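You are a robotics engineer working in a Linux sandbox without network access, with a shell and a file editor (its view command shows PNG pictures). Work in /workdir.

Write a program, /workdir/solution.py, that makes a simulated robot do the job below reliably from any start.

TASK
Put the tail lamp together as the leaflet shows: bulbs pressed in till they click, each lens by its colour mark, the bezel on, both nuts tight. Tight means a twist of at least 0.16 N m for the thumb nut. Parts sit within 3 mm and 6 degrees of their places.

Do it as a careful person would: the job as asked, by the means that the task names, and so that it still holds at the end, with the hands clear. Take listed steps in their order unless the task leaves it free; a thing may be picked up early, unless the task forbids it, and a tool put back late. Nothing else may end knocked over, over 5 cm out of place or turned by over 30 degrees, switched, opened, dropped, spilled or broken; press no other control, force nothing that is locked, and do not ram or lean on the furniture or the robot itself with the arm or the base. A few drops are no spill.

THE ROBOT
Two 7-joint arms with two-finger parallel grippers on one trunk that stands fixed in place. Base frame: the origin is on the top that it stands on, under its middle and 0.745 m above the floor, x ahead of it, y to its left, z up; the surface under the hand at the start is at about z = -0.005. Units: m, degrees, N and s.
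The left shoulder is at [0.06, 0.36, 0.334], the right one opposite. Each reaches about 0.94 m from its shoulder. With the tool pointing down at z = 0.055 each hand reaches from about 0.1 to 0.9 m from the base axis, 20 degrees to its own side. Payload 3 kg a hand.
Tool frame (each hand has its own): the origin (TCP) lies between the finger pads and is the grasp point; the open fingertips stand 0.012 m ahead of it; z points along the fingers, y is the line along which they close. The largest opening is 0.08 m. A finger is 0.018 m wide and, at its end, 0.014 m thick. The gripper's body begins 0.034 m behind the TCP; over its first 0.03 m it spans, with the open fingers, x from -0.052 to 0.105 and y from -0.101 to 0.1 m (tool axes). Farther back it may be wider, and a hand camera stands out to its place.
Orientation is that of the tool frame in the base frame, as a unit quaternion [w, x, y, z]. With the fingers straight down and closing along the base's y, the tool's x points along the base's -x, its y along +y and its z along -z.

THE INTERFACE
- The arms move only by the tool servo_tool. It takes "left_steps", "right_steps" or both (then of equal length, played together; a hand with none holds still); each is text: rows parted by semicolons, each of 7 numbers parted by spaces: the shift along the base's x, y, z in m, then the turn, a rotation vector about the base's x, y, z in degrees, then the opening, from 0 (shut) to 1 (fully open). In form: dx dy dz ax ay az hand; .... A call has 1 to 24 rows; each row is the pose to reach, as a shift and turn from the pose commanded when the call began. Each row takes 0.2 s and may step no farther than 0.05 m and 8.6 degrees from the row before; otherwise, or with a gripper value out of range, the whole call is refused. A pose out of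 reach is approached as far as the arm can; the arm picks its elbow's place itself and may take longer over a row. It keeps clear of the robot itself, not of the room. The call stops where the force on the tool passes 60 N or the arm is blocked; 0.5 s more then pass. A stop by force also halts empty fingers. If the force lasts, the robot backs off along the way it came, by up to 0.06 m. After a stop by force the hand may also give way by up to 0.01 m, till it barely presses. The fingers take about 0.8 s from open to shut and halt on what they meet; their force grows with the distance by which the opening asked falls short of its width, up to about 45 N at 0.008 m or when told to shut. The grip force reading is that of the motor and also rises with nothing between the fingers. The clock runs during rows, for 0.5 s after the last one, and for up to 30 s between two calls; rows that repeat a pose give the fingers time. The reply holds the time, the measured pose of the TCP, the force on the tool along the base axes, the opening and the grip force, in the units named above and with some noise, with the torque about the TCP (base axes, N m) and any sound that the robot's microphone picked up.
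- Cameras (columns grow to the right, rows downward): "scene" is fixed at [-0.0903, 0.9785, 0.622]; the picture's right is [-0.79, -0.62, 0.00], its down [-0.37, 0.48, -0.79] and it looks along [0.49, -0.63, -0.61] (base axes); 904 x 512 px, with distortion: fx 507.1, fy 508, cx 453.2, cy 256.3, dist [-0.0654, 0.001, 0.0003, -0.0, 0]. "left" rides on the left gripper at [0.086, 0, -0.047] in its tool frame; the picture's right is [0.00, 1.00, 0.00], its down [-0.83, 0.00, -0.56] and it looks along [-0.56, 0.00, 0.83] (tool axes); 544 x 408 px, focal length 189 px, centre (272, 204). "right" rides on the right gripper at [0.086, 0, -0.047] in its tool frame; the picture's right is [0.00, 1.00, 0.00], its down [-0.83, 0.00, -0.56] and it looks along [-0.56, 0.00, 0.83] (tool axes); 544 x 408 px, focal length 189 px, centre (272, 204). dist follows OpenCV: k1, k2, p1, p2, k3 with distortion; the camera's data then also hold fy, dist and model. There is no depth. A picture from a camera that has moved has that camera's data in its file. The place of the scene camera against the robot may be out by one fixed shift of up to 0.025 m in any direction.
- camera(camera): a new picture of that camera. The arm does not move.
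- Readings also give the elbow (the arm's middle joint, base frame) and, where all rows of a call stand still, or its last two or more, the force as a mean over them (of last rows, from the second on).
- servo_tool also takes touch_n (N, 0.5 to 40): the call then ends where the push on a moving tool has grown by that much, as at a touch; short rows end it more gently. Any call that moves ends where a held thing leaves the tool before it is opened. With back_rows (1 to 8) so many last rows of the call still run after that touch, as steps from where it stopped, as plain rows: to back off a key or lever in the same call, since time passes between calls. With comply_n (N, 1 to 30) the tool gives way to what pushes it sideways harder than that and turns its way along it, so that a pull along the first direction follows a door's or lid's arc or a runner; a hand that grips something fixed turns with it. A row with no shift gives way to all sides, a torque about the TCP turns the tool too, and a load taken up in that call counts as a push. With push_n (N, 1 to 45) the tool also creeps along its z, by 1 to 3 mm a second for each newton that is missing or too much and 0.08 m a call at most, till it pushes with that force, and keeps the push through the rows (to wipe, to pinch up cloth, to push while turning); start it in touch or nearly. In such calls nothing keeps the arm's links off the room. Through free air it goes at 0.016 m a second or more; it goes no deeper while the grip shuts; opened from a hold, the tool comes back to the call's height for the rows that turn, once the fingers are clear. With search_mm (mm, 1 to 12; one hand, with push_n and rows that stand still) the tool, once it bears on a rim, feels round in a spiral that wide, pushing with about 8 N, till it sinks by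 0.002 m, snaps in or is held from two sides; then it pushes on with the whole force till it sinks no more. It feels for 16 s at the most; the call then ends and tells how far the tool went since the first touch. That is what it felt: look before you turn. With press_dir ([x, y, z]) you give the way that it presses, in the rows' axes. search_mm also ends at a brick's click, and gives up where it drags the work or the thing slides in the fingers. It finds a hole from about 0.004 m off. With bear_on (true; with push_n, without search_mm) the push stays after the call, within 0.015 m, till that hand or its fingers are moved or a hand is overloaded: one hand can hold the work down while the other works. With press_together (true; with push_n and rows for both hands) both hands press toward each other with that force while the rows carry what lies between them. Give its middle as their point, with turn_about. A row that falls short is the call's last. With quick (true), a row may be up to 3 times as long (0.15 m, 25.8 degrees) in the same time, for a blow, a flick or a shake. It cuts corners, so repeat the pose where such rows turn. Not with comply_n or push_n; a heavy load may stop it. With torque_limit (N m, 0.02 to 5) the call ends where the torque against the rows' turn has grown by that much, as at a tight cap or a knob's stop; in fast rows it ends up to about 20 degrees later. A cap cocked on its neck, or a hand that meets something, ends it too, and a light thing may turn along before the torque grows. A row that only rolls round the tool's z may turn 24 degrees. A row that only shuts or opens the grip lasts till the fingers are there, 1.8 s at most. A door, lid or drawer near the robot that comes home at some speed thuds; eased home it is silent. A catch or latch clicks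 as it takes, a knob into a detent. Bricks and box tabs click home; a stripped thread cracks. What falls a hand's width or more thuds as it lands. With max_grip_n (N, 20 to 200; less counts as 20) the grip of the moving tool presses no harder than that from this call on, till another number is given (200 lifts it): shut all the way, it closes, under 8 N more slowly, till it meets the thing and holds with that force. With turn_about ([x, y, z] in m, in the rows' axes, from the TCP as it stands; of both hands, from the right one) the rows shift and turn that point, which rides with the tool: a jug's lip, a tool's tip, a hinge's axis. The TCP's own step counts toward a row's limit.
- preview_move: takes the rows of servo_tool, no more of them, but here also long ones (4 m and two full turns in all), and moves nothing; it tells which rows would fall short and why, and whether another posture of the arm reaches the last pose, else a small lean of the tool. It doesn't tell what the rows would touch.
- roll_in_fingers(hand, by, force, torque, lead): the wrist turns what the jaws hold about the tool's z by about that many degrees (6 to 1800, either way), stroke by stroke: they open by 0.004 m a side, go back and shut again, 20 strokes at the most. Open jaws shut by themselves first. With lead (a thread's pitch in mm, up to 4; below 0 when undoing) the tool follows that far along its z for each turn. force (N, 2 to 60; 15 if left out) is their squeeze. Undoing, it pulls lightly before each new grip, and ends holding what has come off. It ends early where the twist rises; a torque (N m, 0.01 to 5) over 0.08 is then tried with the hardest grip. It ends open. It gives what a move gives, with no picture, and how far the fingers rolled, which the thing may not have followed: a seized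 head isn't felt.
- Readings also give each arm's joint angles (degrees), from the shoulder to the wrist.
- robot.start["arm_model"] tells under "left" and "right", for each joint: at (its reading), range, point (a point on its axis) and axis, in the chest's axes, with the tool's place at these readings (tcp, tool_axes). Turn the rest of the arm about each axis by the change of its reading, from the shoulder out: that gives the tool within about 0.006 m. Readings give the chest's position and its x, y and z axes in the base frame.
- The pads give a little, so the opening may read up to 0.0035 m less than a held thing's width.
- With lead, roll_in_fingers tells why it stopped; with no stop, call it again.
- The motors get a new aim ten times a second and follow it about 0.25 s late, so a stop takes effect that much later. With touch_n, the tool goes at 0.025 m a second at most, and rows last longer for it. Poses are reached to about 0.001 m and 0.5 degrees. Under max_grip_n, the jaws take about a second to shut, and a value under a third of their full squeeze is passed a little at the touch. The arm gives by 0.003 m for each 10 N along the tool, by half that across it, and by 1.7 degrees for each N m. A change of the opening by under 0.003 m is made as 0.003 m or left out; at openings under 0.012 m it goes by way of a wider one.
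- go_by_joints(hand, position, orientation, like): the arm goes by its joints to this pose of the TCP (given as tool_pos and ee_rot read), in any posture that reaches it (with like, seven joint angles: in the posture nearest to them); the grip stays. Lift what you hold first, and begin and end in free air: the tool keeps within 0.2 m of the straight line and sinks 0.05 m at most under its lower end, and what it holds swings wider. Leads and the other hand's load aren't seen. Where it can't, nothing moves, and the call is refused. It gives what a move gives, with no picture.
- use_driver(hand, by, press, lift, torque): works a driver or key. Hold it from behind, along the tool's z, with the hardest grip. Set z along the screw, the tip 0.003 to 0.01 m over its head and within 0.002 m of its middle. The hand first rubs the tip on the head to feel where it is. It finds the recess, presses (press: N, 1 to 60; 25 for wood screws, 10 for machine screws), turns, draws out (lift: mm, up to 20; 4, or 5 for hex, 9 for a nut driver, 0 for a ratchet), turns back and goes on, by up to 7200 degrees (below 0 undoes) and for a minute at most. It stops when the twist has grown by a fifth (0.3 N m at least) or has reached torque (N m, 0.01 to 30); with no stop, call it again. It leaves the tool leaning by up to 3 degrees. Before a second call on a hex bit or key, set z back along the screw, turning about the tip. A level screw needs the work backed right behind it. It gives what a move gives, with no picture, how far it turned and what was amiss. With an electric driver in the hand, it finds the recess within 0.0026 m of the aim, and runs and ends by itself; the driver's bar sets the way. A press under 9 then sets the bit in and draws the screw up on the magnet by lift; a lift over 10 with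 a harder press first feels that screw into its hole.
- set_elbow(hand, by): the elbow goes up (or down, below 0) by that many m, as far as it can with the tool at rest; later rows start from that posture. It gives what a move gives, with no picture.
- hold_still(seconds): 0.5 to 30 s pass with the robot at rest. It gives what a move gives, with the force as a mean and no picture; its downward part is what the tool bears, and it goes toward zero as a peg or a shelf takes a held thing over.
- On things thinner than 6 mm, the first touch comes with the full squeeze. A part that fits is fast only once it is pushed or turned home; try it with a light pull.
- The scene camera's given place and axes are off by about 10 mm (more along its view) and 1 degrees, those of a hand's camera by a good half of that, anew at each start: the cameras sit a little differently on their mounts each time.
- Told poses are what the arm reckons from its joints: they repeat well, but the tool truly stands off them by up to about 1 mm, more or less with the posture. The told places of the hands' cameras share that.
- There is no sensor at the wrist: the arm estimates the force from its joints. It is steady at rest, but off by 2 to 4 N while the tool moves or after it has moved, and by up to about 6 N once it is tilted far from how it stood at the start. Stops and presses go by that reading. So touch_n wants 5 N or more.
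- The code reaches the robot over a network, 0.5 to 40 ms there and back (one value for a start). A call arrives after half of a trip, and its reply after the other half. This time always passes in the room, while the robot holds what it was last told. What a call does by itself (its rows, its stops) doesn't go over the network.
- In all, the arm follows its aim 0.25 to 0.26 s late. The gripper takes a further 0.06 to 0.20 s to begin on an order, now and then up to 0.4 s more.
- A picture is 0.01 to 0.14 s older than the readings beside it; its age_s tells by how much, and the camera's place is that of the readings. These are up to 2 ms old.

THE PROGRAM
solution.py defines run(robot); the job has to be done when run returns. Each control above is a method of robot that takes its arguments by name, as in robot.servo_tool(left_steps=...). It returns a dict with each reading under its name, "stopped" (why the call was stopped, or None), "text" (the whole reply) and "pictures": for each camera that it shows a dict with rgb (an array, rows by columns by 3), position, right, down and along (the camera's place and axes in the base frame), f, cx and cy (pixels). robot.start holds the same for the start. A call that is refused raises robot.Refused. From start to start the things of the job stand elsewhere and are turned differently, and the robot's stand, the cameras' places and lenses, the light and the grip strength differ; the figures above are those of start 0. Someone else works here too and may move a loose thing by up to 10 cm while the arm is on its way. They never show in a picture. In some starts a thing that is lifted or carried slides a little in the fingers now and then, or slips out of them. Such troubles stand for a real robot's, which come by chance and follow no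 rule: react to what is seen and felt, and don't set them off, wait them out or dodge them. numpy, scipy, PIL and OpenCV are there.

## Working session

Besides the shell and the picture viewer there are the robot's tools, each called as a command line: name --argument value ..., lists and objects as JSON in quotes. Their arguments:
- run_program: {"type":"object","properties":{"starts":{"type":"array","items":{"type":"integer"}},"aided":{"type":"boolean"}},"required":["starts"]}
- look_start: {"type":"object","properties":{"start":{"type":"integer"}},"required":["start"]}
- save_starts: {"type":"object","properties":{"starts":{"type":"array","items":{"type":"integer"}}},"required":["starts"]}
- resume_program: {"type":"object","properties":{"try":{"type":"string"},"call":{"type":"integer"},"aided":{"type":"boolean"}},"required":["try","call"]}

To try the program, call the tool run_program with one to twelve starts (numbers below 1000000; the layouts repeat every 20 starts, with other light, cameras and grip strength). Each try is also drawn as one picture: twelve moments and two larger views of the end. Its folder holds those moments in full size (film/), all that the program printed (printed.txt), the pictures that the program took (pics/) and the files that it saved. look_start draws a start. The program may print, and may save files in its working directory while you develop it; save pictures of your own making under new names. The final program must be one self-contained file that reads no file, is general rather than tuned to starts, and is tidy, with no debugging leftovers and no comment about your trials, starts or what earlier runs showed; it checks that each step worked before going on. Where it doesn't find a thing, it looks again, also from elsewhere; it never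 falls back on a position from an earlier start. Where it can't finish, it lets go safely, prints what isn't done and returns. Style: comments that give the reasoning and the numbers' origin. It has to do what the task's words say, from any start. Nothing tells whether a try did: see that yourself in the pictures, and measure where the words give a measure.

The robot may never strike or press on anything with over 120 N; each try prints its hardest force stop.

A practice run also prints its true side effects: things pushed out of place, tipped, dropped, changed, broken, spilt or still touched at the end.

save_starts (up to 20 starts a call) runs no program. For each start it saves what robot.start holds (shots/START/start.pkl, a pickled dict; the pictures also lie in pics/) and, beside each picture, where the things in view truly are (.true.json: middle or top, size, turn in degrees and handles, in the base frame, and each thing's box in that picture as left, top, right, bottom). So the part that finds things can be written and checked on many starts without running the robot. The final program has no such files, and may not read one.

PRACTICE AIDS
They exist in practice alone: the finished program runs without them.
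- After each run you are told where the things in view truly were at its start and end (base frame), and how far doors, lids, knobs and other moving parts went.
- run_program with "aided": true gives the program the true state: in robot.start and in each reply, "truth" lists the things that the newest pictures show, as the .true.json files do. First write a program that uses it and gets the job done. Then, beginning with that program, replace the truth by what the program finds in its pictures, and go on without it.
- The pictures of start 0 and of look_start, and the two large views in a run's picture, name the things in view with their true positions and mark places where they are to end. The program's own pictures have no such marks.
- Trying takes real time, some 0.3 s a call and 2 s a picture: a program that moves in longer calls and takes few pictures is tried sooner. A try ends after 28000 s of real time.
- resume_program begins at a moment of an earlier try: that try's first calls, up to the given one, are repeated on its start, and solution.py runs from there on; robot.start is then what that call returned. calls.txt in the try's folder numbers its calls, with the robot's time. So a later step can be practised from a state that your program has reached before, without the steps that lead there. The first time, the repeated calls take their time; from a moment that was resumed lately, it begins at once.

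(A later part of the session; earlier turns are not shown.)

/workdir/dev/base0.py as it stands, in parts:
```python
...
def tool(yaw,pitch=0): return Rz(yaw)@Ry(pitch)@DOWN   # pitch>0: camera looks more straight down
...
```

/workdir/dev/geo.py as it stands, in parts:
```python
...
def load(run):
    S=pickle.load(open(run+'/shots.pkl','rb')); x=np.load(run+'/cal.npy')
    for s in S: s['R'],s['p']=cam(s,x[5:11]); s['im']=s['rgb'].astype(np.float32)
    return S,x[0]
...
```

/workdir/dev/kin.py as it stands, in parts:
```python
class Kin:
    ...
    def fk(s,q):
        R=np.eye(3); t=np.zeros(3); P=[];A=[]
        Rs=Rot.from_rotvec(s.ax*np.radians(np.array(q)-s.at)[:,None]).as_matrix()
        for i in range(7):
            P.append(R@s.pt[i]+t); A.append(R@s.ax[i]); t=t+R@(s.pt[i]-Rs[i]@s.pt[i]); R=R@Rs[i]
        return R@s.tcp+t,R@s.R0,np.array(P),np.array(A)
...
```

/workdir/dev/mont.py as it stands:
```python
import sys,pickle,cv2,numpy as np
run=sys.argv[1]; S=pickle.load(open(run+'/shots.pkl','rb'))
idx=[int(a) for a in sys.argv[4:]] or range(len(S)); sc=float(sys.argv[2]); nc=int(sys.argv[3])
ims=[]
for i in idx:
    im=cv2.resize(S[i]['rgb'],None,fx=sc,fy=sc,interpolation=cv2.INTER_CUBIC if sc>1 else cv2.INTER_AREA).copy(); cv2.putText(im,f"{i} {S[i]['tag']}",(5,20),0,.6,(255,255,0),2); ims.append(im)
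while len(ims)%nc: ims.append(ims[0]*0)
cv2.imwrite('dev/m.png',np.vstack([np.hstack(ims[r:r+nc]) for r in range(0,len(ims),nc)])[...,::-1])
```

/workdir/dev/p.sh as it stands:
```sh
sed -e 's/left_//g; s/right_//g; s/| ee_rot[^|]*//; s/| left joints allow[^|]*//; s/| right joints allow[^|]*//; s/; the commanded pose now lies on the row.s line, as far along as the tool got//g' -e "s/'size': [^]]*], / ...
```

View /workdir/dev/m.png

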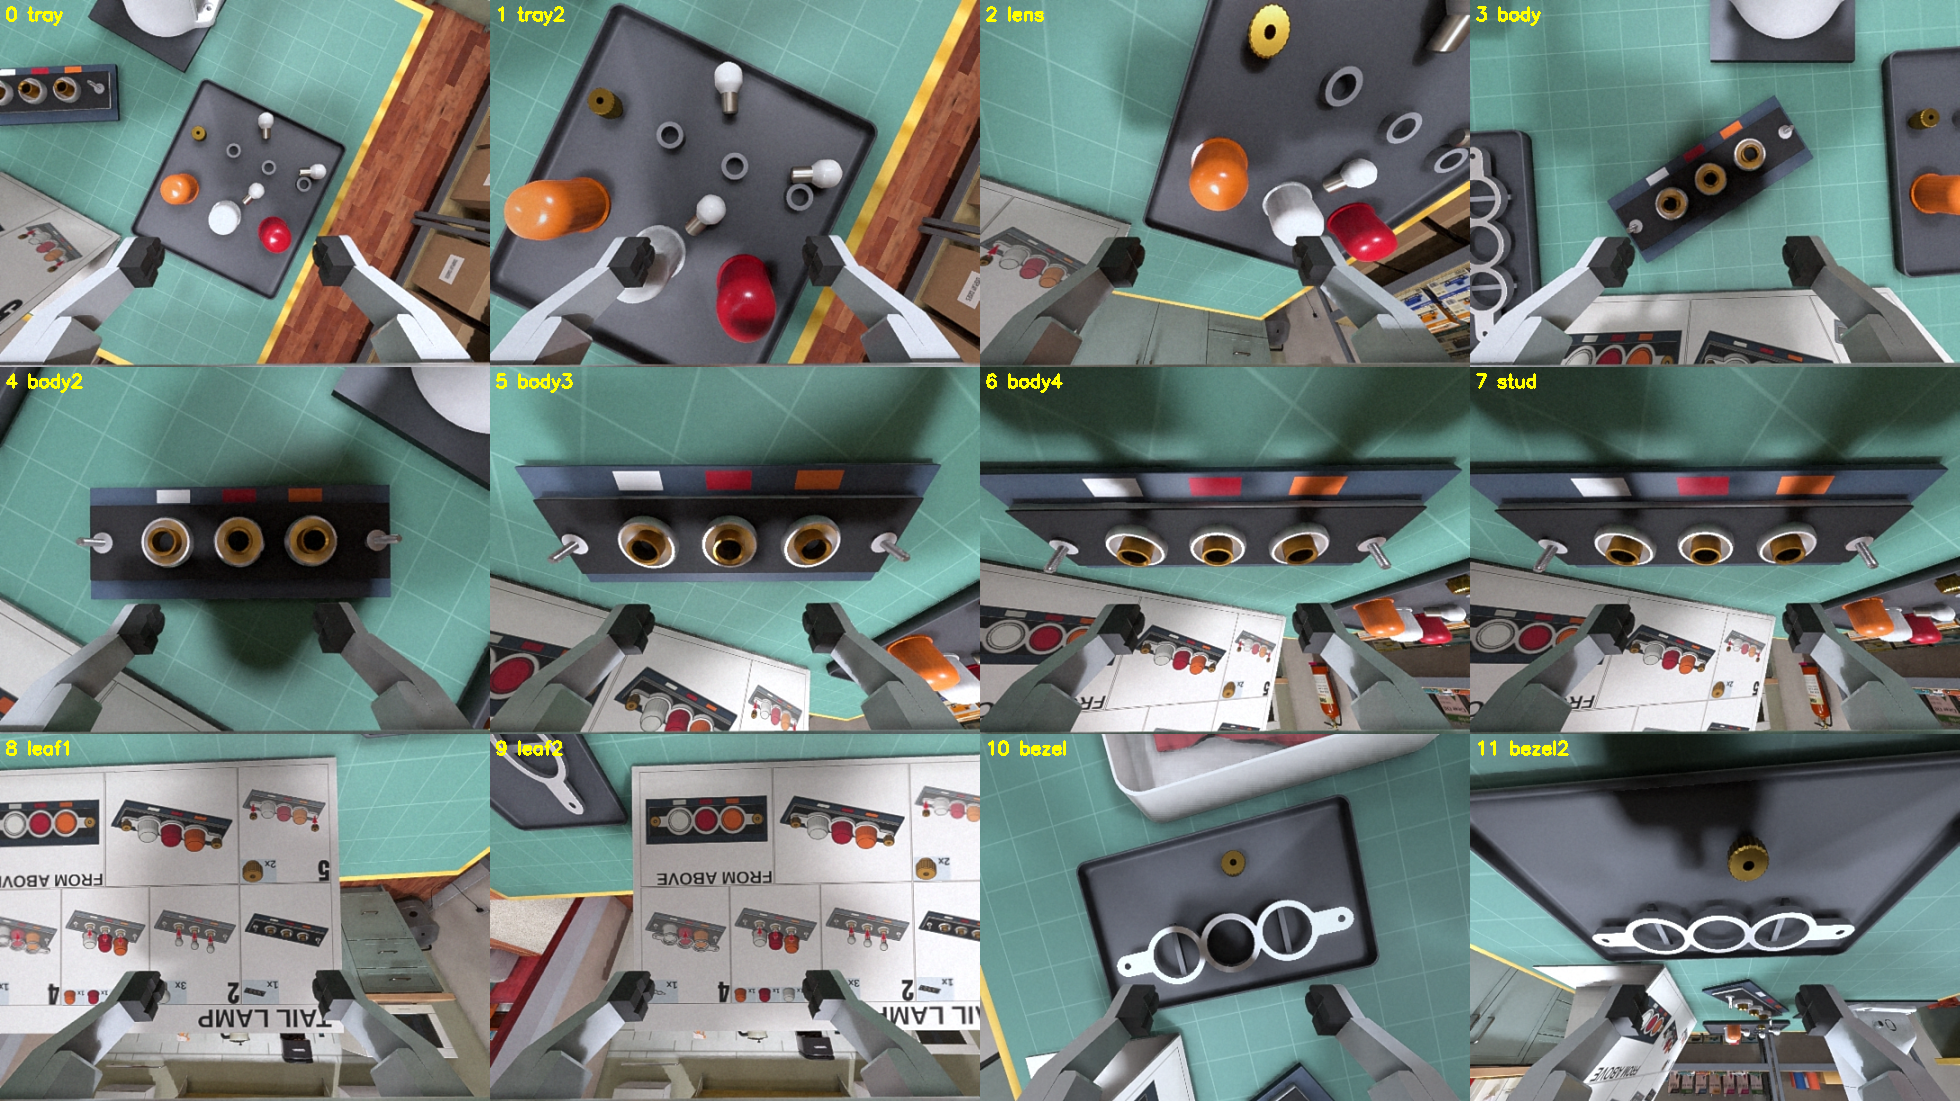

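```bash
cd /workdir; python dev/mont.py runs/005_start5 0.9 4 1 3 4 5 10 12 13 14 18 21 29 30; cat dev/ex3.py | head -70
```

```text
def run(robot):
    b=Bot(robot); L='left'
    b.go('right',[0.38,-0.42,0.33],tool(0))
    T=-0.0047; o=np.array([0.328,0.159,T]); B=Rz(-135); U=np.array([0,0,1.])
    def pick(p,yaw,g,tag):
        p=np.array(p); b.go(L,[p[0],p[1],0.13],tool(yaw),g=1,hold=1); b.shot(L,tag+'0'); b.go(L,p+U*.045,hold=1); b.shot(L,tag+'1')
        b.go(L,g=g); b.go(L,p,step=.015,hold=1); b.shot(L,tag+'2'); b.go(L,g=0,max_grip_n=30,say=True); b.shot(L,tag+'3')
        b.go(L,[p[0],p[1],0.13],hold=2,say=True); b.shot(L,tag+'4')
    pick([0.371,0.514,0.028],-90,.5,'bulb')
    b.go(L,o+U*.135,tool(-45)); b.fine(L,o+U*.063,tool(-45)); b.shot(L,'over'); print(b.brief(L))
    b.go(L,o+U*.04,touch_n=6,step=.002,say=True); b.shot(L,'touch')
    b.go(L,hold=8,push_n=25,search_mm=4,say=True); b.shot(L,'pushed'); print(b.last.keys())
    b.go(L,g=.5,say=True); b.go(L,o+U*.135,hold=1); r=b.shot(L,'after'); print([t for t in r['truth'] if 'bulb' in t['name']])
    b.go(L,[0.42,0.35,0.14])
    pick([0.477,0.624,0.028],-90,.85,'lens')
    b.go(L,o+U*.135,tool(-135)); b.fine(L,o+U*.095,tool(-135)); b.shot(L,'over'); print(b.brief(L))
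    b.go(L,o+U*.04,touch_n=6,step=.004,say=True); b.shot(L,'touch')
    b.go(L,g=.8,say=True); b.go(L,o+U*.135,hold=1); r=b.shot(L,'after'); print([t for t in r['truth'] if 'red lens' in t['name']])
    pick([0.343,-0.086,0.016],-2,1,'bezel')
    b.go(L,o+U*.135,tool(45)); b.fine(L,o+U*.082,tool(45)); b.shot(L,'over'); print(b.brief(L))
    b.go(L,o+U*.02,touch_n=6,step=.004,say=True); b.shot(L,'touch')
    b.go(L,g=1,say=True); b.go(L,o+U*.135,hold=1); r=b.shot(L,'after'); print([t for t in r['truth'] if 'bezel' in t['name']])
    pick([0.321,-0.16,0.014],-90,.5,'nut')
    s=o+B@[-.108,0,0]
    b.go(L,s+U*.135,tool(-135)); b.fine(L,s+U*.058,tool(-135)); b.shot(L,'over'); print(b.brief(L))
    b.go(L,s+U*.03,touch_n=6,step=.002,say=True); r=b.shot(L,'touch');print([t for t in r['truth'] if 'nut' in t['name']])
    b.call('roll_in_fingers',L,by=720,force=15,torque=0.2,lead=1); r=b.shot(L,'rolled'); print([t for t in r['truth'] if 'nut' in t['name'] or 'body' in t['name']])
```

View /workdir/dev/m.png

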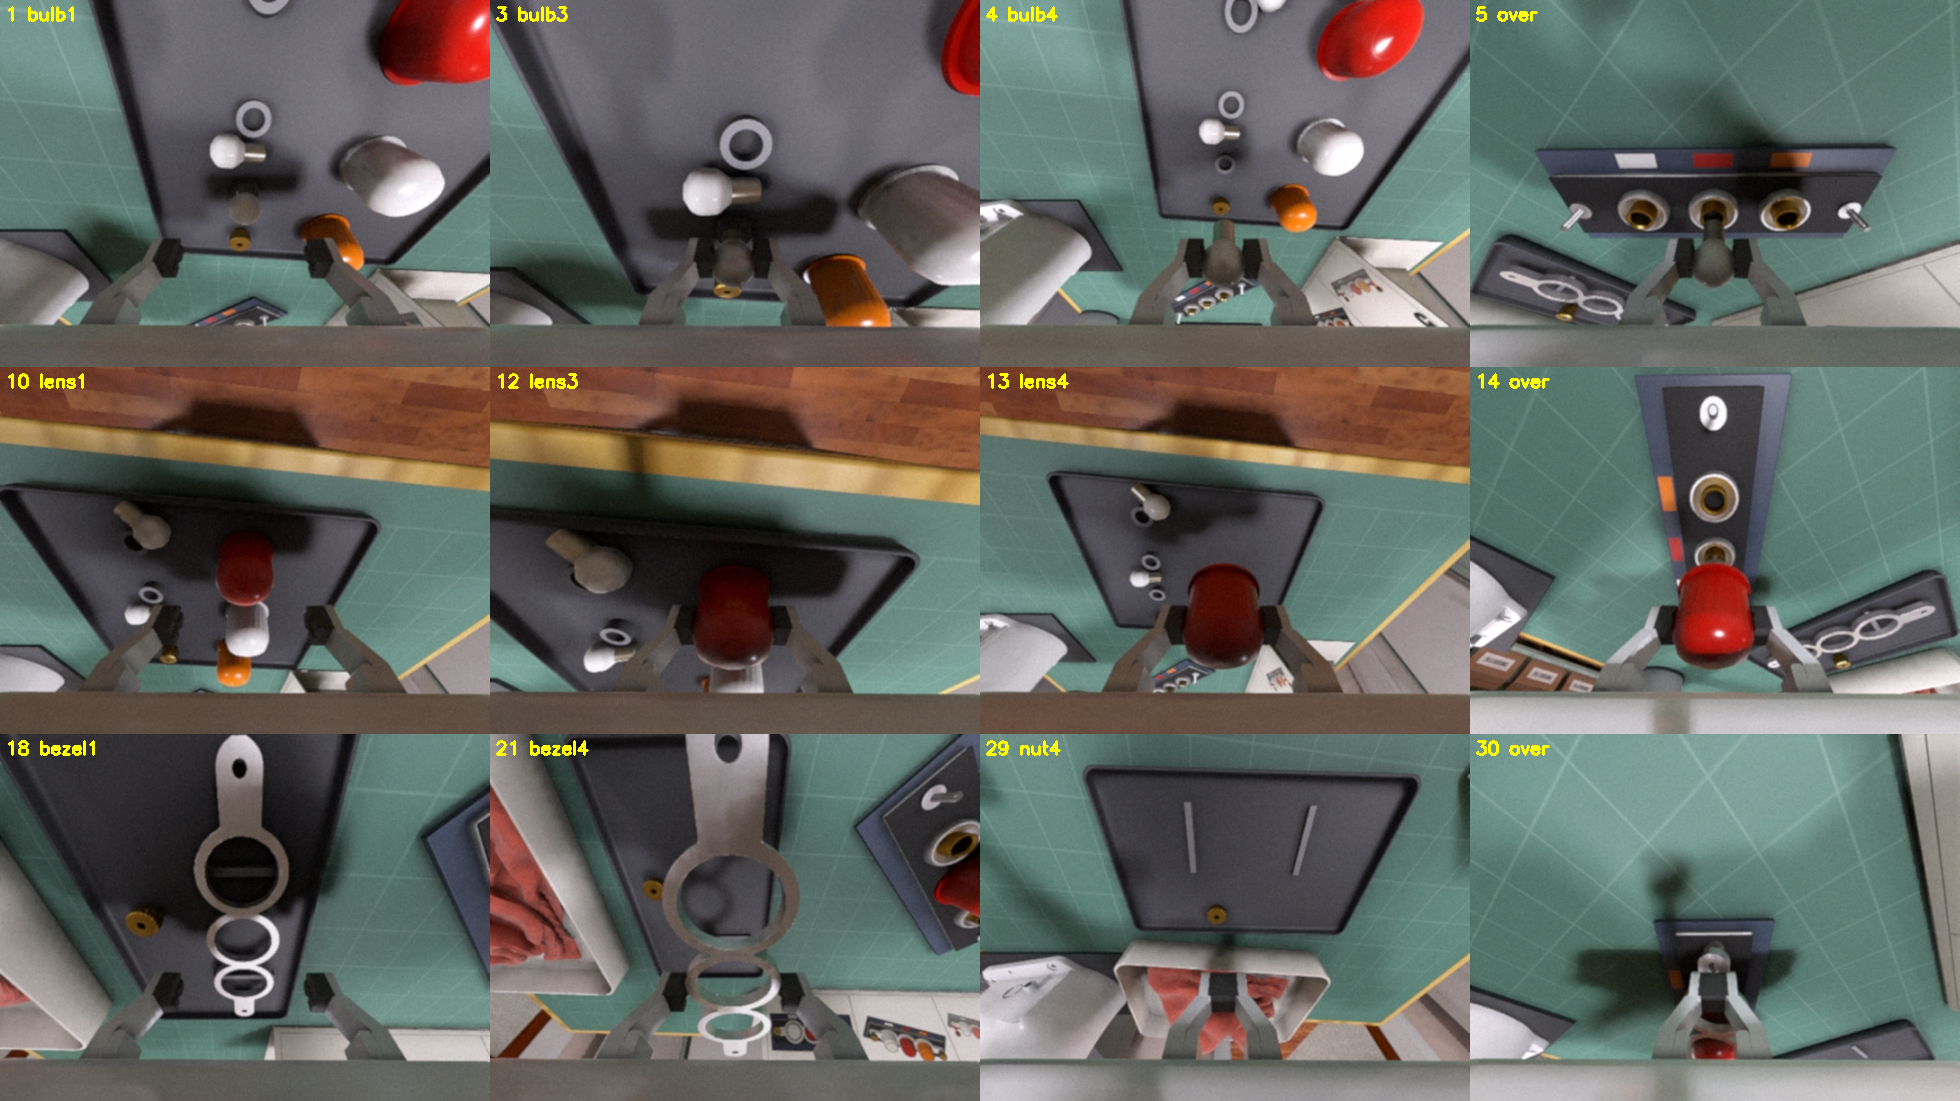

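```bash
cd /workdir; python -c "
import pickle,numpy as np
np.set_printoptions(suppress=True,precision=3,linewidth=200)
s=pickle.load(open('shots/0/start.pkl','rb')); print(s.keys())
for h in ('left','right'):
  for k,v in s['arm_model'][h].items(): print(h,k,np.array(v).tolist())
print(s['text'])
"; cat dev/ex6.py dev/ex7.py; sh dev/p.sh runs/012_start5/log.txt | cut -c1-260 | head -70
```

```text
dict_keys(['stopped', 'text', 'time_s', 'left_tool_pos', 'left_ee_rot', 'left_wrist_force', 'left_torque', 'left_finger_gap', 'left_finger_force', 'left_joint angles', 'left_elbow', 'right_tool_pos', 'right_ee_rot', 'right_wrist_force', 'right_torque', 'right_finger_gap', 'right_finger_force', 'right_joint angles', 'right_elbow', 'chest position', 'chest axes', 'pictures', 'arm_model'])
left at [-27.25, -41.39, 0.34, 155.17, 0.25, 66.2, -27.15]
left range [[-164.0, 164.0], [-99.0, 99.0], [-164.0, 164.0], [6.0, 174.0], [-164.0, 164.0], [-33.0, 179.0], [-209.0, 119.0]]
left point [[0.06, 0.36, 0.0], [0.06, 0.36, 0.0], [-0.1257, 0.2643, 0.2371], [-0.0705, 0.2922, 0.2917], [0.2721, 0.4671, 0.2123], [0.2721, 0.4671, 0.2123], [0.3505, 0.5072, 0.1053]]
left axis [[0.0, 0.0, -1.0], [-0.4579, 0.889, 0.0], [0.5878, 0.3027, -0.7503], [-0.4539, 0.891, 0.0039], [-0.8146, -0.4168, 0.4033], [-0.4555, 0.8902, -0.0001], [-0.0003, 0.0, 1.0]]
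left slides [False, False, False, False, False, False, False]
left tcp [0.3505, 0.5072, 0.0053]
left tool_axes [[-1.0, 0.0008, -0.0003], [0.0008, 1.0, 0.0], [0.0003, 0.0, -1.0]]
right at [35.37, 17.24, 4.03, 99.3, -1.36, 63.48, 39.79]
right range [[-164.0, 164.0], [-99.0, 99.0], [-164.0, 164.0], [6.0, 174.0], [-164.0, 164.0], [-33.0, 179.0], [-209.0, 119.0]]
right point [[0.06, -0.36, 0.0], [0.06, -0.36, 0.0], [0.1364, -0.3058, 0.3018], [0.1971, -0.2556, 0.2775], [0.4906, -0.0134, 0.18], [0.4906, -0.0134, 0.18], [0.5582, 0.0429, 0.073]]
right axis [[0.0, 0.0, 1.0], [-0.5788, 0.8155, 0.0], [0.2416, 0.1715, 0.9551], [-0.6322, 0.7746, 0.0208], [0.6875, 0.5731, -0.4461], [-0.6405, 0.768, -0.0004], [0.0006, 0.0, -1.0]]
right slides [False, False, False, False, False, False, False]
right tcp [0.5583, 0.0429, -0.027]
right tool_axes [[-1.0, -0.0006, -0.0006], [-0.0006, 1.0, 0.0], [0.0006, 0.0, -1.0]]
time_s: 0.0
left_tool_pos: [0.3503, 0.5074, 0.3392]
left_ee_rot: [0.0, 0.0, 1.0, 0.0]
left_wrist_force: [0.0, 0.0, 0.0]
left_torque: [0.0, 0.0, 0.0]
left_finger_gap: 0.0801
left_finger_force: 0.0
left_joint angles: [-27.3, -41.4, 0.3, 155.2, 0.3, 66.2, -27.1]
left_elbow: [-0.0708, 0.292, 0.626]
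right_tool_pos: [0.5582, 0.0429, 0.3071]
right_ee_rot: [0.0, 0.0, 1.0, 0.0]
right_wrist_force: [0.0, 0.0, 0.0]
right_torque: [0.0, 0.0, 0.0]
right_finger_gap: 0.0801
right_finger_force: 0.1
right_joint angles: [35.4, 17.2, 4.0, 99.3, -1.4, 63.5, 39.8]
right_elbow: [0.1972, -0.2561, 0.6109]
chest position: [-0.0, -0.0, 0.3339]
chest axes: [[1.0, 0.0002, 0.0], [-0.0002, 1.0, 0.0], [0.0, 0.0, 1.0]]
import sys,time
def run(robot):
    sys.stdout=open('log.txt','w',buffering=1)
    b=Bot(robot); L='left'; H='right'; K={h:Kin(robot.start,h) for h in (L,H)}
    T=-0.009; o=np.array([0.275,0.348,T]); U=np.array([0,0,1.])
    def J(h,p,R,q=None):
        if q is None: q,e=K[h].ik(np.array(p),R)
        try: b.joints(h,p,R,[float(v) for v in np.round(q,1)])
        except robot.Refused as e: print('REFUSED',e,q); b.go(h,p,R,say=True)
    def still(h):
        b.last=robot.hold_still(seconds=1); print('   ',b.last[h+'_tool_pos'],b.last[h+'_mean force'])
    b.go(H,[0.42,0.0,0.25]); J(H,o+U*.12,tool(146)); b.shot(H,'a'); b.go(H,o+U*.03); still(H); b.go(H,o+U*.0215,step=.004); b.shot(H,'b')
    b.go(H,g=0,say=True); b.go(H,o+U*.035,step=.005,say=True); still(H); b.shot(H,'c')
    n=np.array([.30,.19,T]); b.go(H,n+U*.035,tool(195),step=.02); still(H); r=b.shot(H,'d'); print([t for t in r['truth'] if 'body' in t['name']])
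    b.go(H,n+U*.018,touch_n=8,step=.003,say=True); b.go(H,g=1,say=True); b.go(H,n+U*.15); b.shot(H,'e'); J(H,[.42,-.3,.25],tool(0))
    J(L,[.25,.36,.11],tool(90),[0,5,0,164,155,-23,-60]); b.shot(L,'f'); b.go(L,[.25,.36,.012],say=True); b.shot(L,'g'); b.go(L,[.25,.36,.11],say=True)
    b.go(L,[.22,.36,.11],say=True); b.go(L,[.22,.36,.012],say=True); b.shot('scene'); b.go(L,R=tool(0),say=True); b.shot(L,'h'); b.go(L,[.22,.36,.11],say=True); b.go(L,[.34,.15,.11],say=True)
    for p in ([.56,.3,.12],[.34,.15,-.01]):
        print(robot.preview_move(left_steps=' '.join(str(v) for v in np.array(p)-b.pose(L)[0])+' 0 0 0 1')['text'])
import sys,time
def run(robot):
    sys.stdout=open('log.txt','w',buffering=1)
    b=Bot(robot); L='left'; H='right'; K={h:Kin(robot.start,h) for h in (L,H)}
    U=np.array([0,0,1.]); az=0
    def P(r,z): return np.array([.06,.36,z])+Rz(az)@[r,0,0]
    def J(h,p,R,q=None):
        if q is None: q,e=K[h].ik(np.array(p),R)
        try: b.joints(h,p,R,[float(v) for v in np.round(q,1)]); return True
        except robot.Refused as e: print('REFUSED',e,p,q)
    b.go(H,[.4,-.3,.33]); J(L,P(.36,.2),tool(0))
    t=time.time()
    for z in (.012,.09):
      for r in (.14,.16,.18,.2,.22,.25):
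        o=''
        for y in range(-180,180,30):
            p0,R0=b.pose(L); w=Rot.from_matrix(tool(az+y)@R0.T).as_rotvec(degrees=True)
            tx=robot.preview_move(left_steps=' '.join('%.4f'%v for v in [*(P(r,z)-p0),*w,1]))['text']
            o+='a' if 'another posture of the arm reaches' in tx else ('l' if 'lean' in tx else '-' if 'fall short' in tx else 'Y')
        print(z,r,o,round(time.time()-t),tx[-150:] if r<.17 else '')
    for r,y,z,q5 in ((.25,0,.09,130),(.22,0,.09,130),(.22,-90,.09,130),(.2,-90,.09,140),(.19,0,.09,140),(.19,180,.09,140),(.19,180,.13,140),(.16,180,.07,150),(.16,0,.07,150)):
        q7=(y-q5+209)%360-209
        if J(L,P(r,z),tool(az+y),[0,8,0,160,q5,-10,q7]):
            b.go(L,P(r,.015),say=True); b.shot('scene'); b.go(L,P(r,z),say=True)
        J(L,P(.34,.13),tool(0))
-- go_by_joints {'position': [0.42, 0.36, 0.2], 'orientation': [0.0, 0.0, 1.0, 0.0], 'like': [0.0, -19.7, 0.0, 161.8, 0.0, 37.9, 0.0]} None 
 t: 4.9 | pos: [0.4198, 0.36, 0.1997] | force: [0.2, 0.2, 0.5] | torque: [-0.02, 0.18, 0.01] | gap: 0.0801 | force: 0.1 | joint angles: [-0.1, -19.8, 0.1, 161.9, 0.0, 37.9, 0.0]
0.012 0.14 ------------ 4 6 m and 83.0 degrees; no clear posture reaches the last pose from here; it does with the tool turned by [-4.0, 14.0, 0.0] degrees about the base axes)
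0.012 0.16 aa---------a 6 ld fall short: row 1 (row 1: the arm would meet the robot's body; short by 0.135 m and 74.0 degrees; another posture of the arm reaches the last pose)
0.012 0.18 aa---------a 8 
0.012 0.2 aaY-YY-YY-YY 9 
0.012 0.22 aYYYYYYYYYYY 11 
0.012 0.25 aYYYYYYYYYYY 13 
0.09 0.14 ------------ 15 1 m and 86.0 degrees; no clear posture reaches the last pose from here; it does with the tool turned by [-4.0, 14.0, 0.0] degrees about the base axes)
0.09 0.16 ------------ 16 2 m and 79.0 degrees; no clear posture reaches the last pose from here; it does with the tool turned by [-13.0, 7.0, 0.0] degrees about the base axes)
0.09 0.18 ------------ 18 
0.09 0.2 aaa-aa-aa-aa 20 
0.09 0.22 aaaaaaaaaaaa 23 
0.09 0.25 aaaaaaaaaaaa 25 
-- go_by_joints {'position': [0.31, 0.36, 0.09], 'orientation': [0.0, 0.0, 1.0, 0.0], 'like': [0.0, 8.0, 0.0, 160.0, 130.0, -10.0, -130.0]} None 
 t: 13.0 | pos: [0.3102, 0.3601, 0.0902] | force: [0.2, 0.3, 0.6] | torque: [0.09, 0.17, -0.16] | gap: 0.0801 | force: 0.0 | joint angles: [-31.5, 11.1, 38.0, 152.4, 159.2, -20.1, -154.3]
 t: 14.0 | pos: [0.3095, 0.3594, 0.0138] | force: [0.7, -0.6, 2.3] | torque: [0.0, 0.07, -0.05] | gap: 0.0801 | force: 0.1 | joint angles: [0.1, 22.3, 13.0, 153.7, 134.8, -6.5, -122.8] 
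 t: 15.0 | pos: [0.3096, 0.3603, 0.0912] | force: [0.0, -0.1, 0.1] | torque: [0.02, 0.14, -0.07] | gap: 0.0801 | force: 0.2 | joint angles: [-44.2, 12.9, 53.2, 153.8, 149.6, -21.0, -143.0] 
-- go_by_joints {'position': [0.4, 0.36, 0.13], 'orientation': [0.0, 0.0, 1.0, 0.0], 'like': [0.0, -9.8, 0.0, 167.1, 0.0, 22.7, 0.0]} None 
 t: 19.4 | pos: [0.4002, 0.3599, 0.1297] | force: [0.7, -0.1, 0.8] | torque: [-0.07, 0.05, -0.02] | gap: 0.0801 | force: 0.0 | joint angles: [0.3, -9.6, -0.4, 167.0, 0.1, 22.7, -0.1]
-- go_by_joints {'position': [0.28, 0.36, 0.09], 'orientation': [0.0, 0.0, 1.0, 0.0], 'like': [0.0, 8.0, 0.0, 160.0, 130.0, -10.0, -130.0]} None 
 t: 23.9 | pos: [0.2799, 0.3598, 0.0903] | force: [0.5, 0.9, 1.9] | torque: [0.02, 0.17, -0.03] | gap: 0.0801 | force: 0.1 | joint angles: [-42.6, 8.0, 49.5, 158.0, 159.7, -17.6, -154.0]
 t: 25.0 | pos: [0.2808, 0.36, 0.0146] | force: [-0.6, 0.3, 2.3] | torque: [0.0, 0.06, -0.07] | gap: 0.0801 | force: 0.1 | joint angles: [12.2, 19.6, 3.5, 159.2, 135.3, -1.4, -119.9] 
 t: 26.5 | pos: [0.2788, 0.361, 0.0897] | force: [0.7, 0.1, 1.1] | torque: [-0.07, 0.21, 0.01] | gap: 0.0801 | force: 0.0 | joint angles: [-53.6, 10.1, 63.8, 159.5, 149.4, -18.4, -141.1] 
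-- go_by_joints {'position': [0.4, 0.36, 0.13], 'orientation': [0.0, 0.0, 1.0, 0.0], 'like': [0.0, -9.8, 0.0, 167.1, 0.0, 22.7, 0.0]} None 
 t: 30.7 | pos: [0.4003, 0.36, 0.1299] | force: [1.2, 0.1, 0.4] | torque: [0.04, 0.17, 0.01] | gap: 0.0801 | force: 0.0 | joint angles: [-0.2, -9.7, 0.2, 167.1, 0.5, 22.6, -0.7]
-- go_by_joints {'position': [0.28, 0.36, 0.09], 'orientation': [0.0, 0.7071067811865475, 0.7071067811865477, 0.0], 'like': [0.0, 8.0, 0.0, 160.0, 130.0, -10.0, 140.0]} None 
 t: 35.2 | pos: [0.2798, 0.3598, 0.0901] | force: [0.5, -0.1, 1.2] | torque: [0.04, 0.16, -0.16] | gap: 0.0801 | force: 0.1 | joint angles: [-33.9, 7.1, 39.5, 157.6, 164.2, -17.3, 110.7]
 t: 36.3 | pos: [0.2806, 0.3601, 0.0155] | force: [1.3, 1.2, 2.1] | torque: [-0.26, 0.18, -0.1] | gap: 0.0801 | force: 0.2 | joint angles: [3.8, 20.9, 4.3, 155.0, 158.0, -4.2, 119.8] 
 t: 37.7 | pos: [0.2794, 0.3599, 0.0895] | force: [0.9, 0.2, 0.5] | torque: [-0.06, 0.23, -0.22] | gap: 0.0801 | force: 0.0 | joint angles: [-33.5, 7.4, 38.6, 157.4, 164.9, -17.4, 109.4] 
REFUSED it found no way there; nothing moved [0.4  0.36 0.13] [ 1.75875064e-02 -9.75478660e+00  0.00000000e+00  1.67057246e+02
  1.09696803e-02  2.26967262e+01  6.79488639e-03]
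REFUSED it found no way there; nothing moved [0.26 0.36 0.09] [0, 8, 0, 160, 140, -10, 130]
-- go_by_joints {'position': [0.4, 0.36, 0.13], 'orientation': [0.0, 0.0, 1.0, 0.0], 'like': [0.0, -9.8, 0.0, 167.1, 0.0, 22.7, 0.0]} None 
 t: 42.3 | pos: [0.3995, 0.3602, 0.1302] | force: [0.5, -0.3, 1.9] | torque: [0.03, 0.14, -0.11] | gap: 0.0801 | force: 0.1 | joint angles: [-1.4, -9.9, 1.6, 167.2, 0.7, 22.5, -0.6]
REFUSED it found no way there; nothing moved [0.25 0.36 0.09] [0, 8, 0, 160, 140, -10, -140]
-- go_by_joints {'position': [0.4, 0.36, 0.13], 'orientation': [0.0, 0.0, 1.0, 0.0], 'like': [0.0, -9.8, 0.0, 167.1, 0.0, 22.7, 0.0]} None 
 t: 43.1 | pos: [0.3996, 0.3602, 0.1301] | force: [0.6, -0.4, 1.9] | torque: [0.06, 0.14, -0.13] | gap: 0.0801 | force: 0.0 | joint angles: [-1.4, -9.9, 1.6, 167.2, 0.8, 22.5, -0.5]
-- go_by_joints {'position': [0.25, 0.36, 0.09], 'orientation': [0.0, 1.0, -6.123233995736766e-17, 0.0], 'like': [0.0, 8.0, 0.0, 160.0, 140.0, -10.0, 40.0]} None 
 t: 47.6 | pos: [0.2499, 0.3599, 0.09] | force: [0.7, 0.3, 0.7] | torque: [0.03, 0.27, -0.18] | gap: 0.0801 | force: 0.0 | joint angles: [-54.3, 4.7, 60.4, 162.7, 164.7, -15.6, 20.9]
 t: 49.3 | pos: [0.2501, 0.36, 0.0149] | force: [0.7, 0.3, 1.3] | torque: [-0.02, 0.17, -0.07] | gap: 0.0801 | force: 0.1 | joint angles: [23.3, 18.2, -4.9, 163.8, 138.5, 2.5, 60.1] 
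 t: 51.3 | pos: [0.2493, 0.361, 0.0905] | force: [-0.7, -0.4, 1.1] | torque: [0.02, 0.06, -0.22] | gap: 0.0801 | force: 0.1 | joint angles: [-61.4, 5.4, 69.1, 163.2, 160.5, -15.8, 26.3] 
-- go_by_joints {'position': [0.4, 0.36, 0.13], 'orientation': [0.0, 0.0, 1.0, 0.0], 'like': [0.0, -9.8, 0.0, 167.1, 0.0, 22.7, 0.0]} None 
 t: 55.9 | pos: [0.4003, 0.3596, 0.1301] | force: [1.3, -0.7, 0.8] | torque: [0.15, 0.19, -0.13] | gap: 0.0801 | force: 0.1 | joint angles: [-0.9, -9.8, 1.1, 167.0, 0.2, 22.7, 0.0]
-- go_by_joints {'position': [0.25, 0.36, 0.13], 'orientation': [0.0, 1.0, -6.123233995736766e-17, 0.0], 'like': [0.0, 8.0, 0.0, 160.0, 140.0, -10.0, 40.0]} None 
 t: 60.4 | pos: [0.25, 0.3597, 0.1304] | force: [1.6, 0.5, 1.6] | torque: [-0.06, 0.23, -0.2] | gap: 0.0801 | force: 0.1 | joint angles: [51.7, -9.3, -45.3, 163.2, 164.1, -24.1, 21.3]
 t: 61.5 | pos: [0.2496, 0.36, 0.1112] | force: [0.1, -1.1, 1.4] | torque: [0.17, 0.19, 0.03] | gap: 0.0801 | force: 0.1 | joint angles: [70.3, -5.8, -64.6, 163.2, 164.9, -19.9, 20.1] | left hand out of reach, approached as far as the arm can: row 1 (row 1: th
 t: 62.3 | pos: [0.2507, 0.3601, 0.1298] | force: [0.7, -0.6, 0.0] | torque: [0.02, 0.24, -0.12] | gap: 0.0801 | force: 0.0 | joint angles: [61.6, -11.5, -53.2, 163.8, 158.1, -24.7, 29.0] 
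-- go_by_joints {'position': [0.4, 0.36, 0.13], 'orientation': [0.0, 0.0, 1.0, 0.0], 'like': [0.0, -9.8, 0.0, 167.1, 0.0, 22.7, 0.0]} None 
 t: 66.7 | pos: [0.3998, 0.3595, 0.1302] | force: [0.0, 0.5, 1.8] | torque: [-0.11, 0.09, -0.03] | gap: 0.0801 | force: 0.1 | joint angles: [2.0, -9.9, -2.2, 167.1, -0.5, 22.8, 0.2]
-- go_by_joints {'position': [0.22, 0.36, 0.07], 'orientation': [0.0, 1.0, -6.123233995736766e-17, 0.0], 'like': [0.0, 8.0, 0.0, 160.0, 150.0, -10.0, 30.0]} None 
 t: 71.2 | pos: [0.2196, 0.3597, 0.0696] | force: [0.0, 0.3, 1.2] | torque: [-0.01, 0.09, -0.05] | gap: 0.0801 | force: 0.1 | joint angles: [-24.8, 4.4, 32.6, 167.6, 164.3, -8.9, 23.3]
 t: 72.4 | pos: [0.2202, 0.3605, 0.0145] | force: [0.3, 0.1, 1.1] | torque: [0.01, 0.08, -0.26] | gap: 0.0801 | force: 0.2 | joint angles: [20.4, 17.7, -5.7, 165.8, 154.1, 4.0, 40.8] 
 t: 74.0 | pos: [0.2201, 0.3596, 0.071] | force: [0.7, 0.4, 0.6] | torque: [-0.06, 0.2, -0.13] | gap: 0.0801 | force: 0.1 | joint angles: [-32.6, 4.4, 42.2, 167.9, 160.8, -9.2, 28.5] 
-- go_by_joints {'position': [0.4, 0.36, 0.13], 'orientation': [0.0, 0.0, 1.0, 0.0], 'like': [0.0, -9.8, 0.0, 167.1, 0.0, 22.7, 0.0]} None 
 t: 78.4 | pos: [0.3998, 0.3598, 0.1304] | force: [0.0, -0.4, 0.5] | torque: [0.12, -0.13, -0.25] | gap: 0.0801 | force: 0.1 | joint angles: [-1.5, -9.8, 1.7, 167.0, 1.0, 22.9, -0.6]
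REFUSED it found no way there; nothing moved [0.22 0.36 0.07] [0, 8, 0, 160, 150, -10, -150]
-- go_by_joints {'position': [0.4, 0.36, 0.13], 'orientation': [0.0, 0.0, 1.0, 0.0], 'like': [0.0, -9.8, 0.0, 167.1, 0.0, 22.7, 0.0]} None 
 t: 79.2 | pos: [0.3998, 0.3598, 0.1303] | force: [-0.1, -0.5, 0.7] | torque: [0.12, -0.12, -0.26] | gap: 0.0801 | force: 0.0 | joint angles: [-1.5, -9.8, 1.7, 167.0, 1.0, 22.9, -0.6]
```

```bash
cd /workdir; python - <<'E'
import json,glob,numpy as np,pickle
for s in range(20):
    T={}
    for f in glob.glob(f'shots/{s}/**/*.true.json',recursive=True):
        d=json.load(open(f)); d=d if isinstance(d,list) else d.get('things',d)
        for t in d: T[(t['name'],tuple(t['centre']))]=t
    out=[]
    for (n,c),t in sorted(T.items()):
        r=np.hypot(c[0]-.06,c[1]-.36); az=np.degrees(np.arctan2(c[1]-.36,c[0]-.06))
        if any(k in n for k in('bulb','nut','lens')): out.append(f"{n.split()[1][0]}{r:.2f}/{az:.0f}")
        if 'body' in n:
            a=np.radians(t['yaw']); 
            for sg in(-1,1):
                p=np.array(c[:2])+sg*.108*np.array([np.cos(a),np.sin(a)]); out.append(f"S{np.hypot(p[0]-.06,p[1]-.36):.2f}(x{p[0]:.2f})")
        if 'leaflet' in n: out.append(f"leaf{c[0]-.096:.2f}")
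    print(s,' '.join(out))
E
```

```text
0 S0.20(x0.26) S0.36(x0.37) l0.33/35 b0.28/67 b0.39/69 b0.37/53 l0.44/54 leaf0.46 n0.25/44 n0.55/-55 l0.39/45
1 S0.31(x0.36) S0.13(x0.19) l0.34/35 b0.27/64 b0.34/66 b0.41/62 l0.45/54 leaf0.48 n0.25/42 n0.55/-56 l0.40/45
2 S0.39(x0.42) S0.17(x0.22) l0.29/21 b0.22/45 b0.34/57 b0.29/41 l0.38/47 leaf0.47 n0.20/25 n0.55/-62 l0.33/35
3 S0.27(x0.33) S0.36(x0.37) l0.30/23 b0.29/68 b0.24/61 b0.21/41 l0.39/48 leaf0.49 n0.23/24 n0.63/-55 l0.35/36
4 S0.33(x0.26) S0.35(x0.39) l0.33/9 b0.23/41 b0.29/46 b0.30/37 l0.39/34 leaf0.51 n0.19/9 n0.64/-66 l0.36/22
5 S0.37(x0.40) S0.34(x0.25) l0.41/13 b0.36/33 b0.35/26 b0.45/42 l0.49/32 leaf0.54 n0.58/-63 n0.32/17 l0.46/23
6 S0.34(x0.23) S0.35(x0.38) l0.30/-2 b0.22/44 b0.20/29 b0.27/28 l0.35/27 leaf0.51 n0.21/-4 n0.64/-69 l0.33/13
7 S0.44(x0.42) S0.26(x0.21) l0.39/-1 b0.24/12 b0.34/30 b0.37/21 l0.44/22 leaf0.52 n0.29/-1 l0.42/11
8 S0.33(x0.39) S0.14(x0.19) l0.35/32 b0.38/66 b0.29/58 b0.38/52 l0.46/51 leaf0.48 n0.26/40 n0.53/-60 l0.40/42
9 S0.27(x0.23) S0.34(x0.39) l0.32/37 b0.32/64 b0.36/66 b0.30/52 l0.42/57 leaf0.48 n0.21/28 n0.54/-61 l0.37/47
10 S0.31(x0.37) S0.41(x0.44) l0.37/21 b0.37/60 b0.33/47 b0.32/29 l0.46/41 leaf0.52 n0.26/24 n0.58/-60 l0.42/31
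11 S0.28(x0.18) S0.37(x0.38) l0.30/-0 b0.24/36 b0.30/41 b0.24/7 l0.33/31 leaf0.49 n0.69/-69 l0.31/16
12 S0.34(x0.37) S0.31(x0.21) l0.27/23 b0.26/71 b0.23/59 b0.24/45 l0.37/48 leaf0.47 n0.16/-4 n0.60/-65 l0.32/36
13 S0.36(x0.42) S0.14(x0.20) l0.32/38 b0.34/73 b0.27/67 b0.39/73 l0.43/59 leaf0.47 n0.20/45 n0.51/-59 l0.38/49
14 S0.28(x0.34) S0.40(x0.38) l0.38/14 b0.37/46 b0.32/28 b0.37/31 l0.46/34 n0.22/20 n0.62/-61 l0.42/25
15 S0.33(x0.36) S0.20(x0.26) l0.31/39 b0.34/78 b0.29/67 b0.35/62 l0.42/59 leaf0.48 n0.18/52 n0.52/-55 l0.37/49
16 S0.44(x0.44) S0.31(x0.37) l0.39/16 b0.26/33 b0.34/48 b0.31/37 l0.47/36 leaf0.54 n0.59/-63 n0.30/19 l0.44/26
17 S0.35(x0.39) S0.14(x0.20) l0.33/37 b0.38/75 b0.23/57 b0.33/58 l0.43/58 leaf0.48 n0.20/47 n0.55/-53 l0.38/48
18 S0.38(x0.35) S0.21(x0.27) l0.36/18 b0.36/52 b0.32/26 b0.36/32 l0.45/39 leaf0.51 n0.27/23 n0.59/-60 l0.41/29
19 S0.35(x0.39) S0.34(x0.26) l0.39/3 b0.26/24 b0.34/41 b0.31/15 l0.44/25 n0.29/3 l0.42/15
```

```bash
cd /workdir; cat > dev/env.py <<'E'
import pickle,sys
exec(open('dev/base0.py').read())
from scipy.optimize import least_squares
np.set_printoptions(suppress=True,precision=3,linewidth=200)
st=pickle.load(open('shots/0/start.pkl','rb')); K={h:Kin(st,h) for h in('left','right')}
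def ik(h,p,R,seed,w=None):
    k=K[h]; w=np.full(7,.002) if w is None else w
    def res(q):
        t,Q,_,_=k.fk(q); return np.r_[(t-p)*1e3,Rot.from_matrix(R@Q.T).as_rotvec(degrees=True)*5,(q-seed)*w]
    r=least_squares(res,np.clip(seed,k.lim[:,0]+2,k.lim[:,1]-2),bounds=(k.lim[:,0]+1,k.lim[:,1]-1),max_nfev=200); return r.x,np.linalg.norm(r.fun[:6])
E
cat > dev/z.py <<'E'
exec(open('dev/env.py').read())
for z in (.015,.06,.1,.13):
  for r in (.18,.22,.26,.30,.33):
    q,e=ik('left',np.array([.06+r,.36,z]),tool(0),np.array([0,8,0,160,155,-10,-155.]),np.array([0,0,.01,0,.01,0,0])); q2,e2=ik('left',np.array([.06+r,.36,z]),tool(0),np.array([0,8,0,160,0,30,0.]),np.array([0,0,.01,0,.001,0,0]))
    print(z,r,q.round(0),round(e,1),q2.round(0),round(e2,1))
print('half flip')
for z in (.015,.1,.13):
  for r in (.2,.22,.24,.26,.30,.33):
    q,e=ik('left',np.array([.06+r,.36,z]),tool(0),np.array([0,8,0,160,95,0,-95.]),np.array([0,0,.001,0,.01,0,0]))
    print(z,r,q.round(0),round(e,1),K['left'].fk(q)[2][3])
E
python dev/z.py
```

```text
Traceback (most recent call last):
  File "/workdir/dev/z.py", line 1, in <module>
    exec(open('dev/env.py').read())
    ~~~~^^^^^^^^^^^^^^^^^^^^^^^^^^^
  File "<string>", line 5, in <module>
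NameError: name 'Kin' is not defined. Did you mean: 'bin'?
```

```bash
cd /workdir; sed -i "s#^exec(open('dev/base0.py').read())#exec(open('dev/base0.py').read()); exec(open('dev/kin.py').read())#" dev/env.py; python dev/z.py
```

```text
0.015 0.18 [  13.   19.   -1.  162.  155.    1. -143.] 0.0 [  19.   18.   -3.  164.  148.    2. -132.] 0.0
0.015 0.22 [   4.   21.    5.  155.  156.   -4. -147.] 0.0 [  20.   19.   -1.  162.  126.    1. -107.] 0.0
0.015 0.26 [  -2.   24.    8.  148.  158.   -9. -152.] 0.0 [-15.  18.  24. 173.  38. -12. -28.] 0.0
0.015 0.3 [  -5.   27.   10.  140.  160.  -14. -157.] 0.0 [  0.  17.  -0. 169.   0.  -6.  -0.] 0.0
0.015 0.33 [  -6.   30.   11.  134.  161.  -17. -159.] 0.0 [  0.  18.  -0. 164.   0.  -2.  -0.] 0.0
0.06 0.18 [ -10.    8.   17.  164.  163.   -9. -156.] 0.0 [ -10.    8.   17.  164.  163.   -9. -156.] 0.0
0.06 0.22 [ -11.   12.   17.  157.  163.  -12. -158.] 0.0 [ -11.   12.   17.  157.  163.  -12. -158.] 0.0
0.06 0.26 [ -12.   16.   16.  149.  163.  -16. -159.] 0.0 [ 86.   9. -66. 173.  66.   9. -45.] 0.0
0.06 0.3 [ -12.   20.   16.  142.  163.  -19. -161.] 0.0 [ -0.   4.  -0. 172.  -0.   4.   0.] 0.0
0.06 0.33 [ -12.   23.   16.  136.  163.  -22. -161.] 0.0 [ -0.   6.  -0. 167.  -0.   7.   0.] 0.0
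0.1 0.18 [ -96.    6.  105.  165.  159.  -17. -151.] 0.0 [ 58. -85. -97. 173. -90.  89.  50.] 66.2
0.1 0.22 [ -51.    7.   57.  158.  163.  -19. -158.] 0.0 [ 58. -77. -95. 173. -90.  79.  51.] 33.7
0.1 0.26 [ -32.   10.   37.  150.  163.  -22. -160.] 0.0 [-59. -70.  92. 173.  90.  70. -51.] 0.6
0.1 0.3 [ -24.   15.   29.  143.  163.  -25. -161.] 0.0 [ 32. -10. -40. 173. -23.  16.  16.] 0.0
0.1 0.33 [ -21.   18.   26.  137.  163.  -28. -161.] 0.0 [ -0.  -4.   0. 169.  -0.  15.  -0.] 0.0
0.13 0.18 [  48.  -11.  -40.  165.  163.  -24. -157.] 0.0 [ 58. -98. -88. 173. -83. 104.  52.] 65.8
0.13 0.22 [  79.   -8.  -73.  158.  163.  -25. -158.] 0.0 [ 57. -98. -90. 173. -87. 101.  51.] 34.5
0.13 0.26 [ -62.    8.   68.  151.  163.  -27. -160.] 0.0 [ 57. -93. -90. 173. -90.  93.  50.] 2.8
0.13 0.3 [ -40.   12.   45.  143.  163.  -30. -161.] 0.0 [ 28. -19. -37. 173. -28.  25.  18.] 0.0
0.13 0.33 [ -31.   15.   36.  137.  163.  -32. -162.] 0.0 [ -0. -11.   0. 169.  -0.  23.  -0.] 0.0
half flip
0.015 0.2 [ 95.  34. -56. 172. 113.  31. -72.] 0.0 [0.11  0.139 0.569]
0.015 0.22 [ 84.  30. -52. 169. 109.  25. -74.] 0.0 [0.145 0.166 0.582]
0.015 0.24 [ 70.  25. -43. 166. 105.  18. -76.] 0.0 [0.177 0.201 0.594]
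0.015 0.26 [ 41.  20. -20. 162.  99.   7. -77.] 0.0 [0.214 0.262 0.605]
0.015 0.3 [ 72.  31. -49. 159.  92.  23. -65.] 0.0 [0.186 0.181 0.576]
0.015 0.33 [ 76.  38. -55. 155.  89.  30. -61.] 0.0 [0.182 0.151 0.553]
0.1 0.2 [-81.  29.  98. 171. 114. -32. -99.] 0.0 [0.163 0.49  0.615]
0.1 0.22 [ -77.   29.   93.  166.  116.  -32. -104.] 0.0 [0.174 0.485 0.614]
0.1 0.24 [ -72.   28.   87.  162.  119.  -32. -108.] 0.0 [0.184 0.479 0.612]
0.1 0.26 [121.  71. -87. 173.  90.  71. -51.] 0.5 [-0.026  0.062  0.435]
0.1 0.3 [-66. -87.  96. 166.  95.  85. -52.] 0.0 [0.008 0.038 0.344]
0.1 0.33 [-73. -76.  95. 161.  90.  75. -53.] 0.0 [0.049 0.041 0.405]
0.13 0.2 [  85.  -25.  -69.  167.  132.  -32. -119.] 0.0 [0.127 0.472 0.633]
0.13 0.22 [ -90.   23.  104.  162.  134.  -32. -123.] 0.0 [0.141 0.465 0.632]
0.13 0.24 [ -83.   22.   96.  158.  136.  -32. -127.] 0.0 [0.154 0.458 0.631]
0.13 0.26 [ -76.   20.   88.  154.  139.  -32. -132.] 0.0 [0.167 0.449 0.63 ]
0.13 0.3 [-66. -98.  91. 166.  92.  98. -52.] 0.0 [0.007 0.041 0.289]
0.13 0.33 [-72. -96.  90. 161.  92.  96. -53.] 0.0 [0.04  0.036 0.3  ]
```

```bash
cd /workdir; cat > dev/z.py <<'E'
exec(open('dev/env.py').read())
k=K['left']
def path(a,b):
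    o=[]
    for s in np.linspace(0,1,9):
        t,R,P,A=k.fk(a+(b-a)*s); o.append([t[0]-.06,t[1]-.36,t[2],np.degrees(np.arccos(-R[2,2]))])
    return np.array(o).T
qa,_=ik('left',np.array([.06+.35,.36,.14]),tool(0),np.array([0,8,0,160,0,30,0.]))
for r,z,lean,q5 in ((.27,.115,0,160),(.29,.13,0,160),(.31,.14,-12,155),(.33,.15,-20,155)):
    qb,e=ik('left',np.array([.06+r,.36,z]),tool(0,lean),np.array([0,8,0,155,q5,-10,-q5*1.]))
    print(r,z,lean,qb.round(0),e); print(path(qa,qb))
print('sag')
qa,_=ik('left',np.array([.06+.34,.36,.12]),tool(0),np.array([0,8,0,160,0,30,0.]))
for r in (.45,.55,.7):
    qb,_=ik('left',np.array([.06+r,.36,.12]),tool(0),np.array([0,8,0,160,0,30,0.])); print(qb.round(),path(qa,qb)[2])
E
python dev/z.py
```

```text
0.27 0.115 0 [ -41.   10.   46.  149.  163.  -25. -160.] 0.0004787629146241903
[[ 0.35   0.381  0.405  0.414  0.406  0.381  0.345  0.304  0.27 ]
 [-0.     0.004  0.022  0.046  0.07   0.083  0.079  0.051 -0.   ]
 [ 0.14   0.146  0.15   0.151  0.145  0.135  0.122  0.113  0.115]
 [   nan  8.916 16.119 21.065 23.246 22.285 18.012 10.495    nan]]
0.29 0.13 0 [ -44.   11.   49.  145.  163.  -29. -160.] 0.00046294867036515453
[[ 0.35   0.387  0.415  0.427  0.421  0.397  0.362  0.322  0.29 ]
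 [-0.     0.005  0.024  0.05   0.075  0.09   0.084  0.054 -0.   ]
 [ 0.14   0.149  0.157  0.16   0.156  0.147  0.135  0.126  0.13 ]
 [   nan  9.435 17.186 22.61  25.093 24.163 19.592 11.439    nan]]
0.31 0.14 -12 [ -81.    4.   87.  149.  163.  -19. -160.] 0.0021118207817749763
[[ 0.35   0.38   0.403  0.413  0.409  0.391  0.364  0.334  0.31 ]
 [-0.     0.006  0.022  0.043  0.064  0.075  0.07   0.045 -0.   ]
 [ 0.14   0.148  0.154  0.157  0.155  0.148  0.14   0.136  0.14 ]
 [   nan  8.365 15.576 21.084 24.361 24.987 22.766 17.935 12.   ]]
0.33 0.15 -20 [  35.   -4.  -29.  151.  163.  -13. -159.] 0.0010796935630478066
[[ 0.35   0.379  0.402  0.415  0.414  0.402  0.38   0.354  0.33 ]
 [-0.    -0.003  0.005  0.021  0.038  0.05   0.05   0.034 -0.   ]
 [ 0.14   0.153  0.164  0.172  0.174  0.17   0.162  0.154  0.15 ]
 [   nan 10.183 18.636 24.941 28.772 29.964 28.574 24.962 20.   ]]
sag
[ -0.   7.  -0. 147.  -0.  26.  -0.] [0.12  0.121 0.122 0.122 0.122 0.122 0.122 0.121 0.12 ]
[ -0.  20.   0. 127.  -0.  33.  -0.] [0.12  0.123 0.125 0.126 0.127 0.126 0.125 0.123 0.12 ]
[-0. 41.  0. 90. -0. 49. -0.] [0.12  0.128 0.133 0.136 0.136 0.135 0.132 0.127 0.12 ]/workdir/dev/z.py:6: RuntimeWarning: invalid value encountered in arccos
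  t,R,P,A=k.fk(a+(b-a)*s); o.append([t[0]-.06,t[1]-.36,t[2],np.degrees(np.arccos(-R[2,2]))])
```

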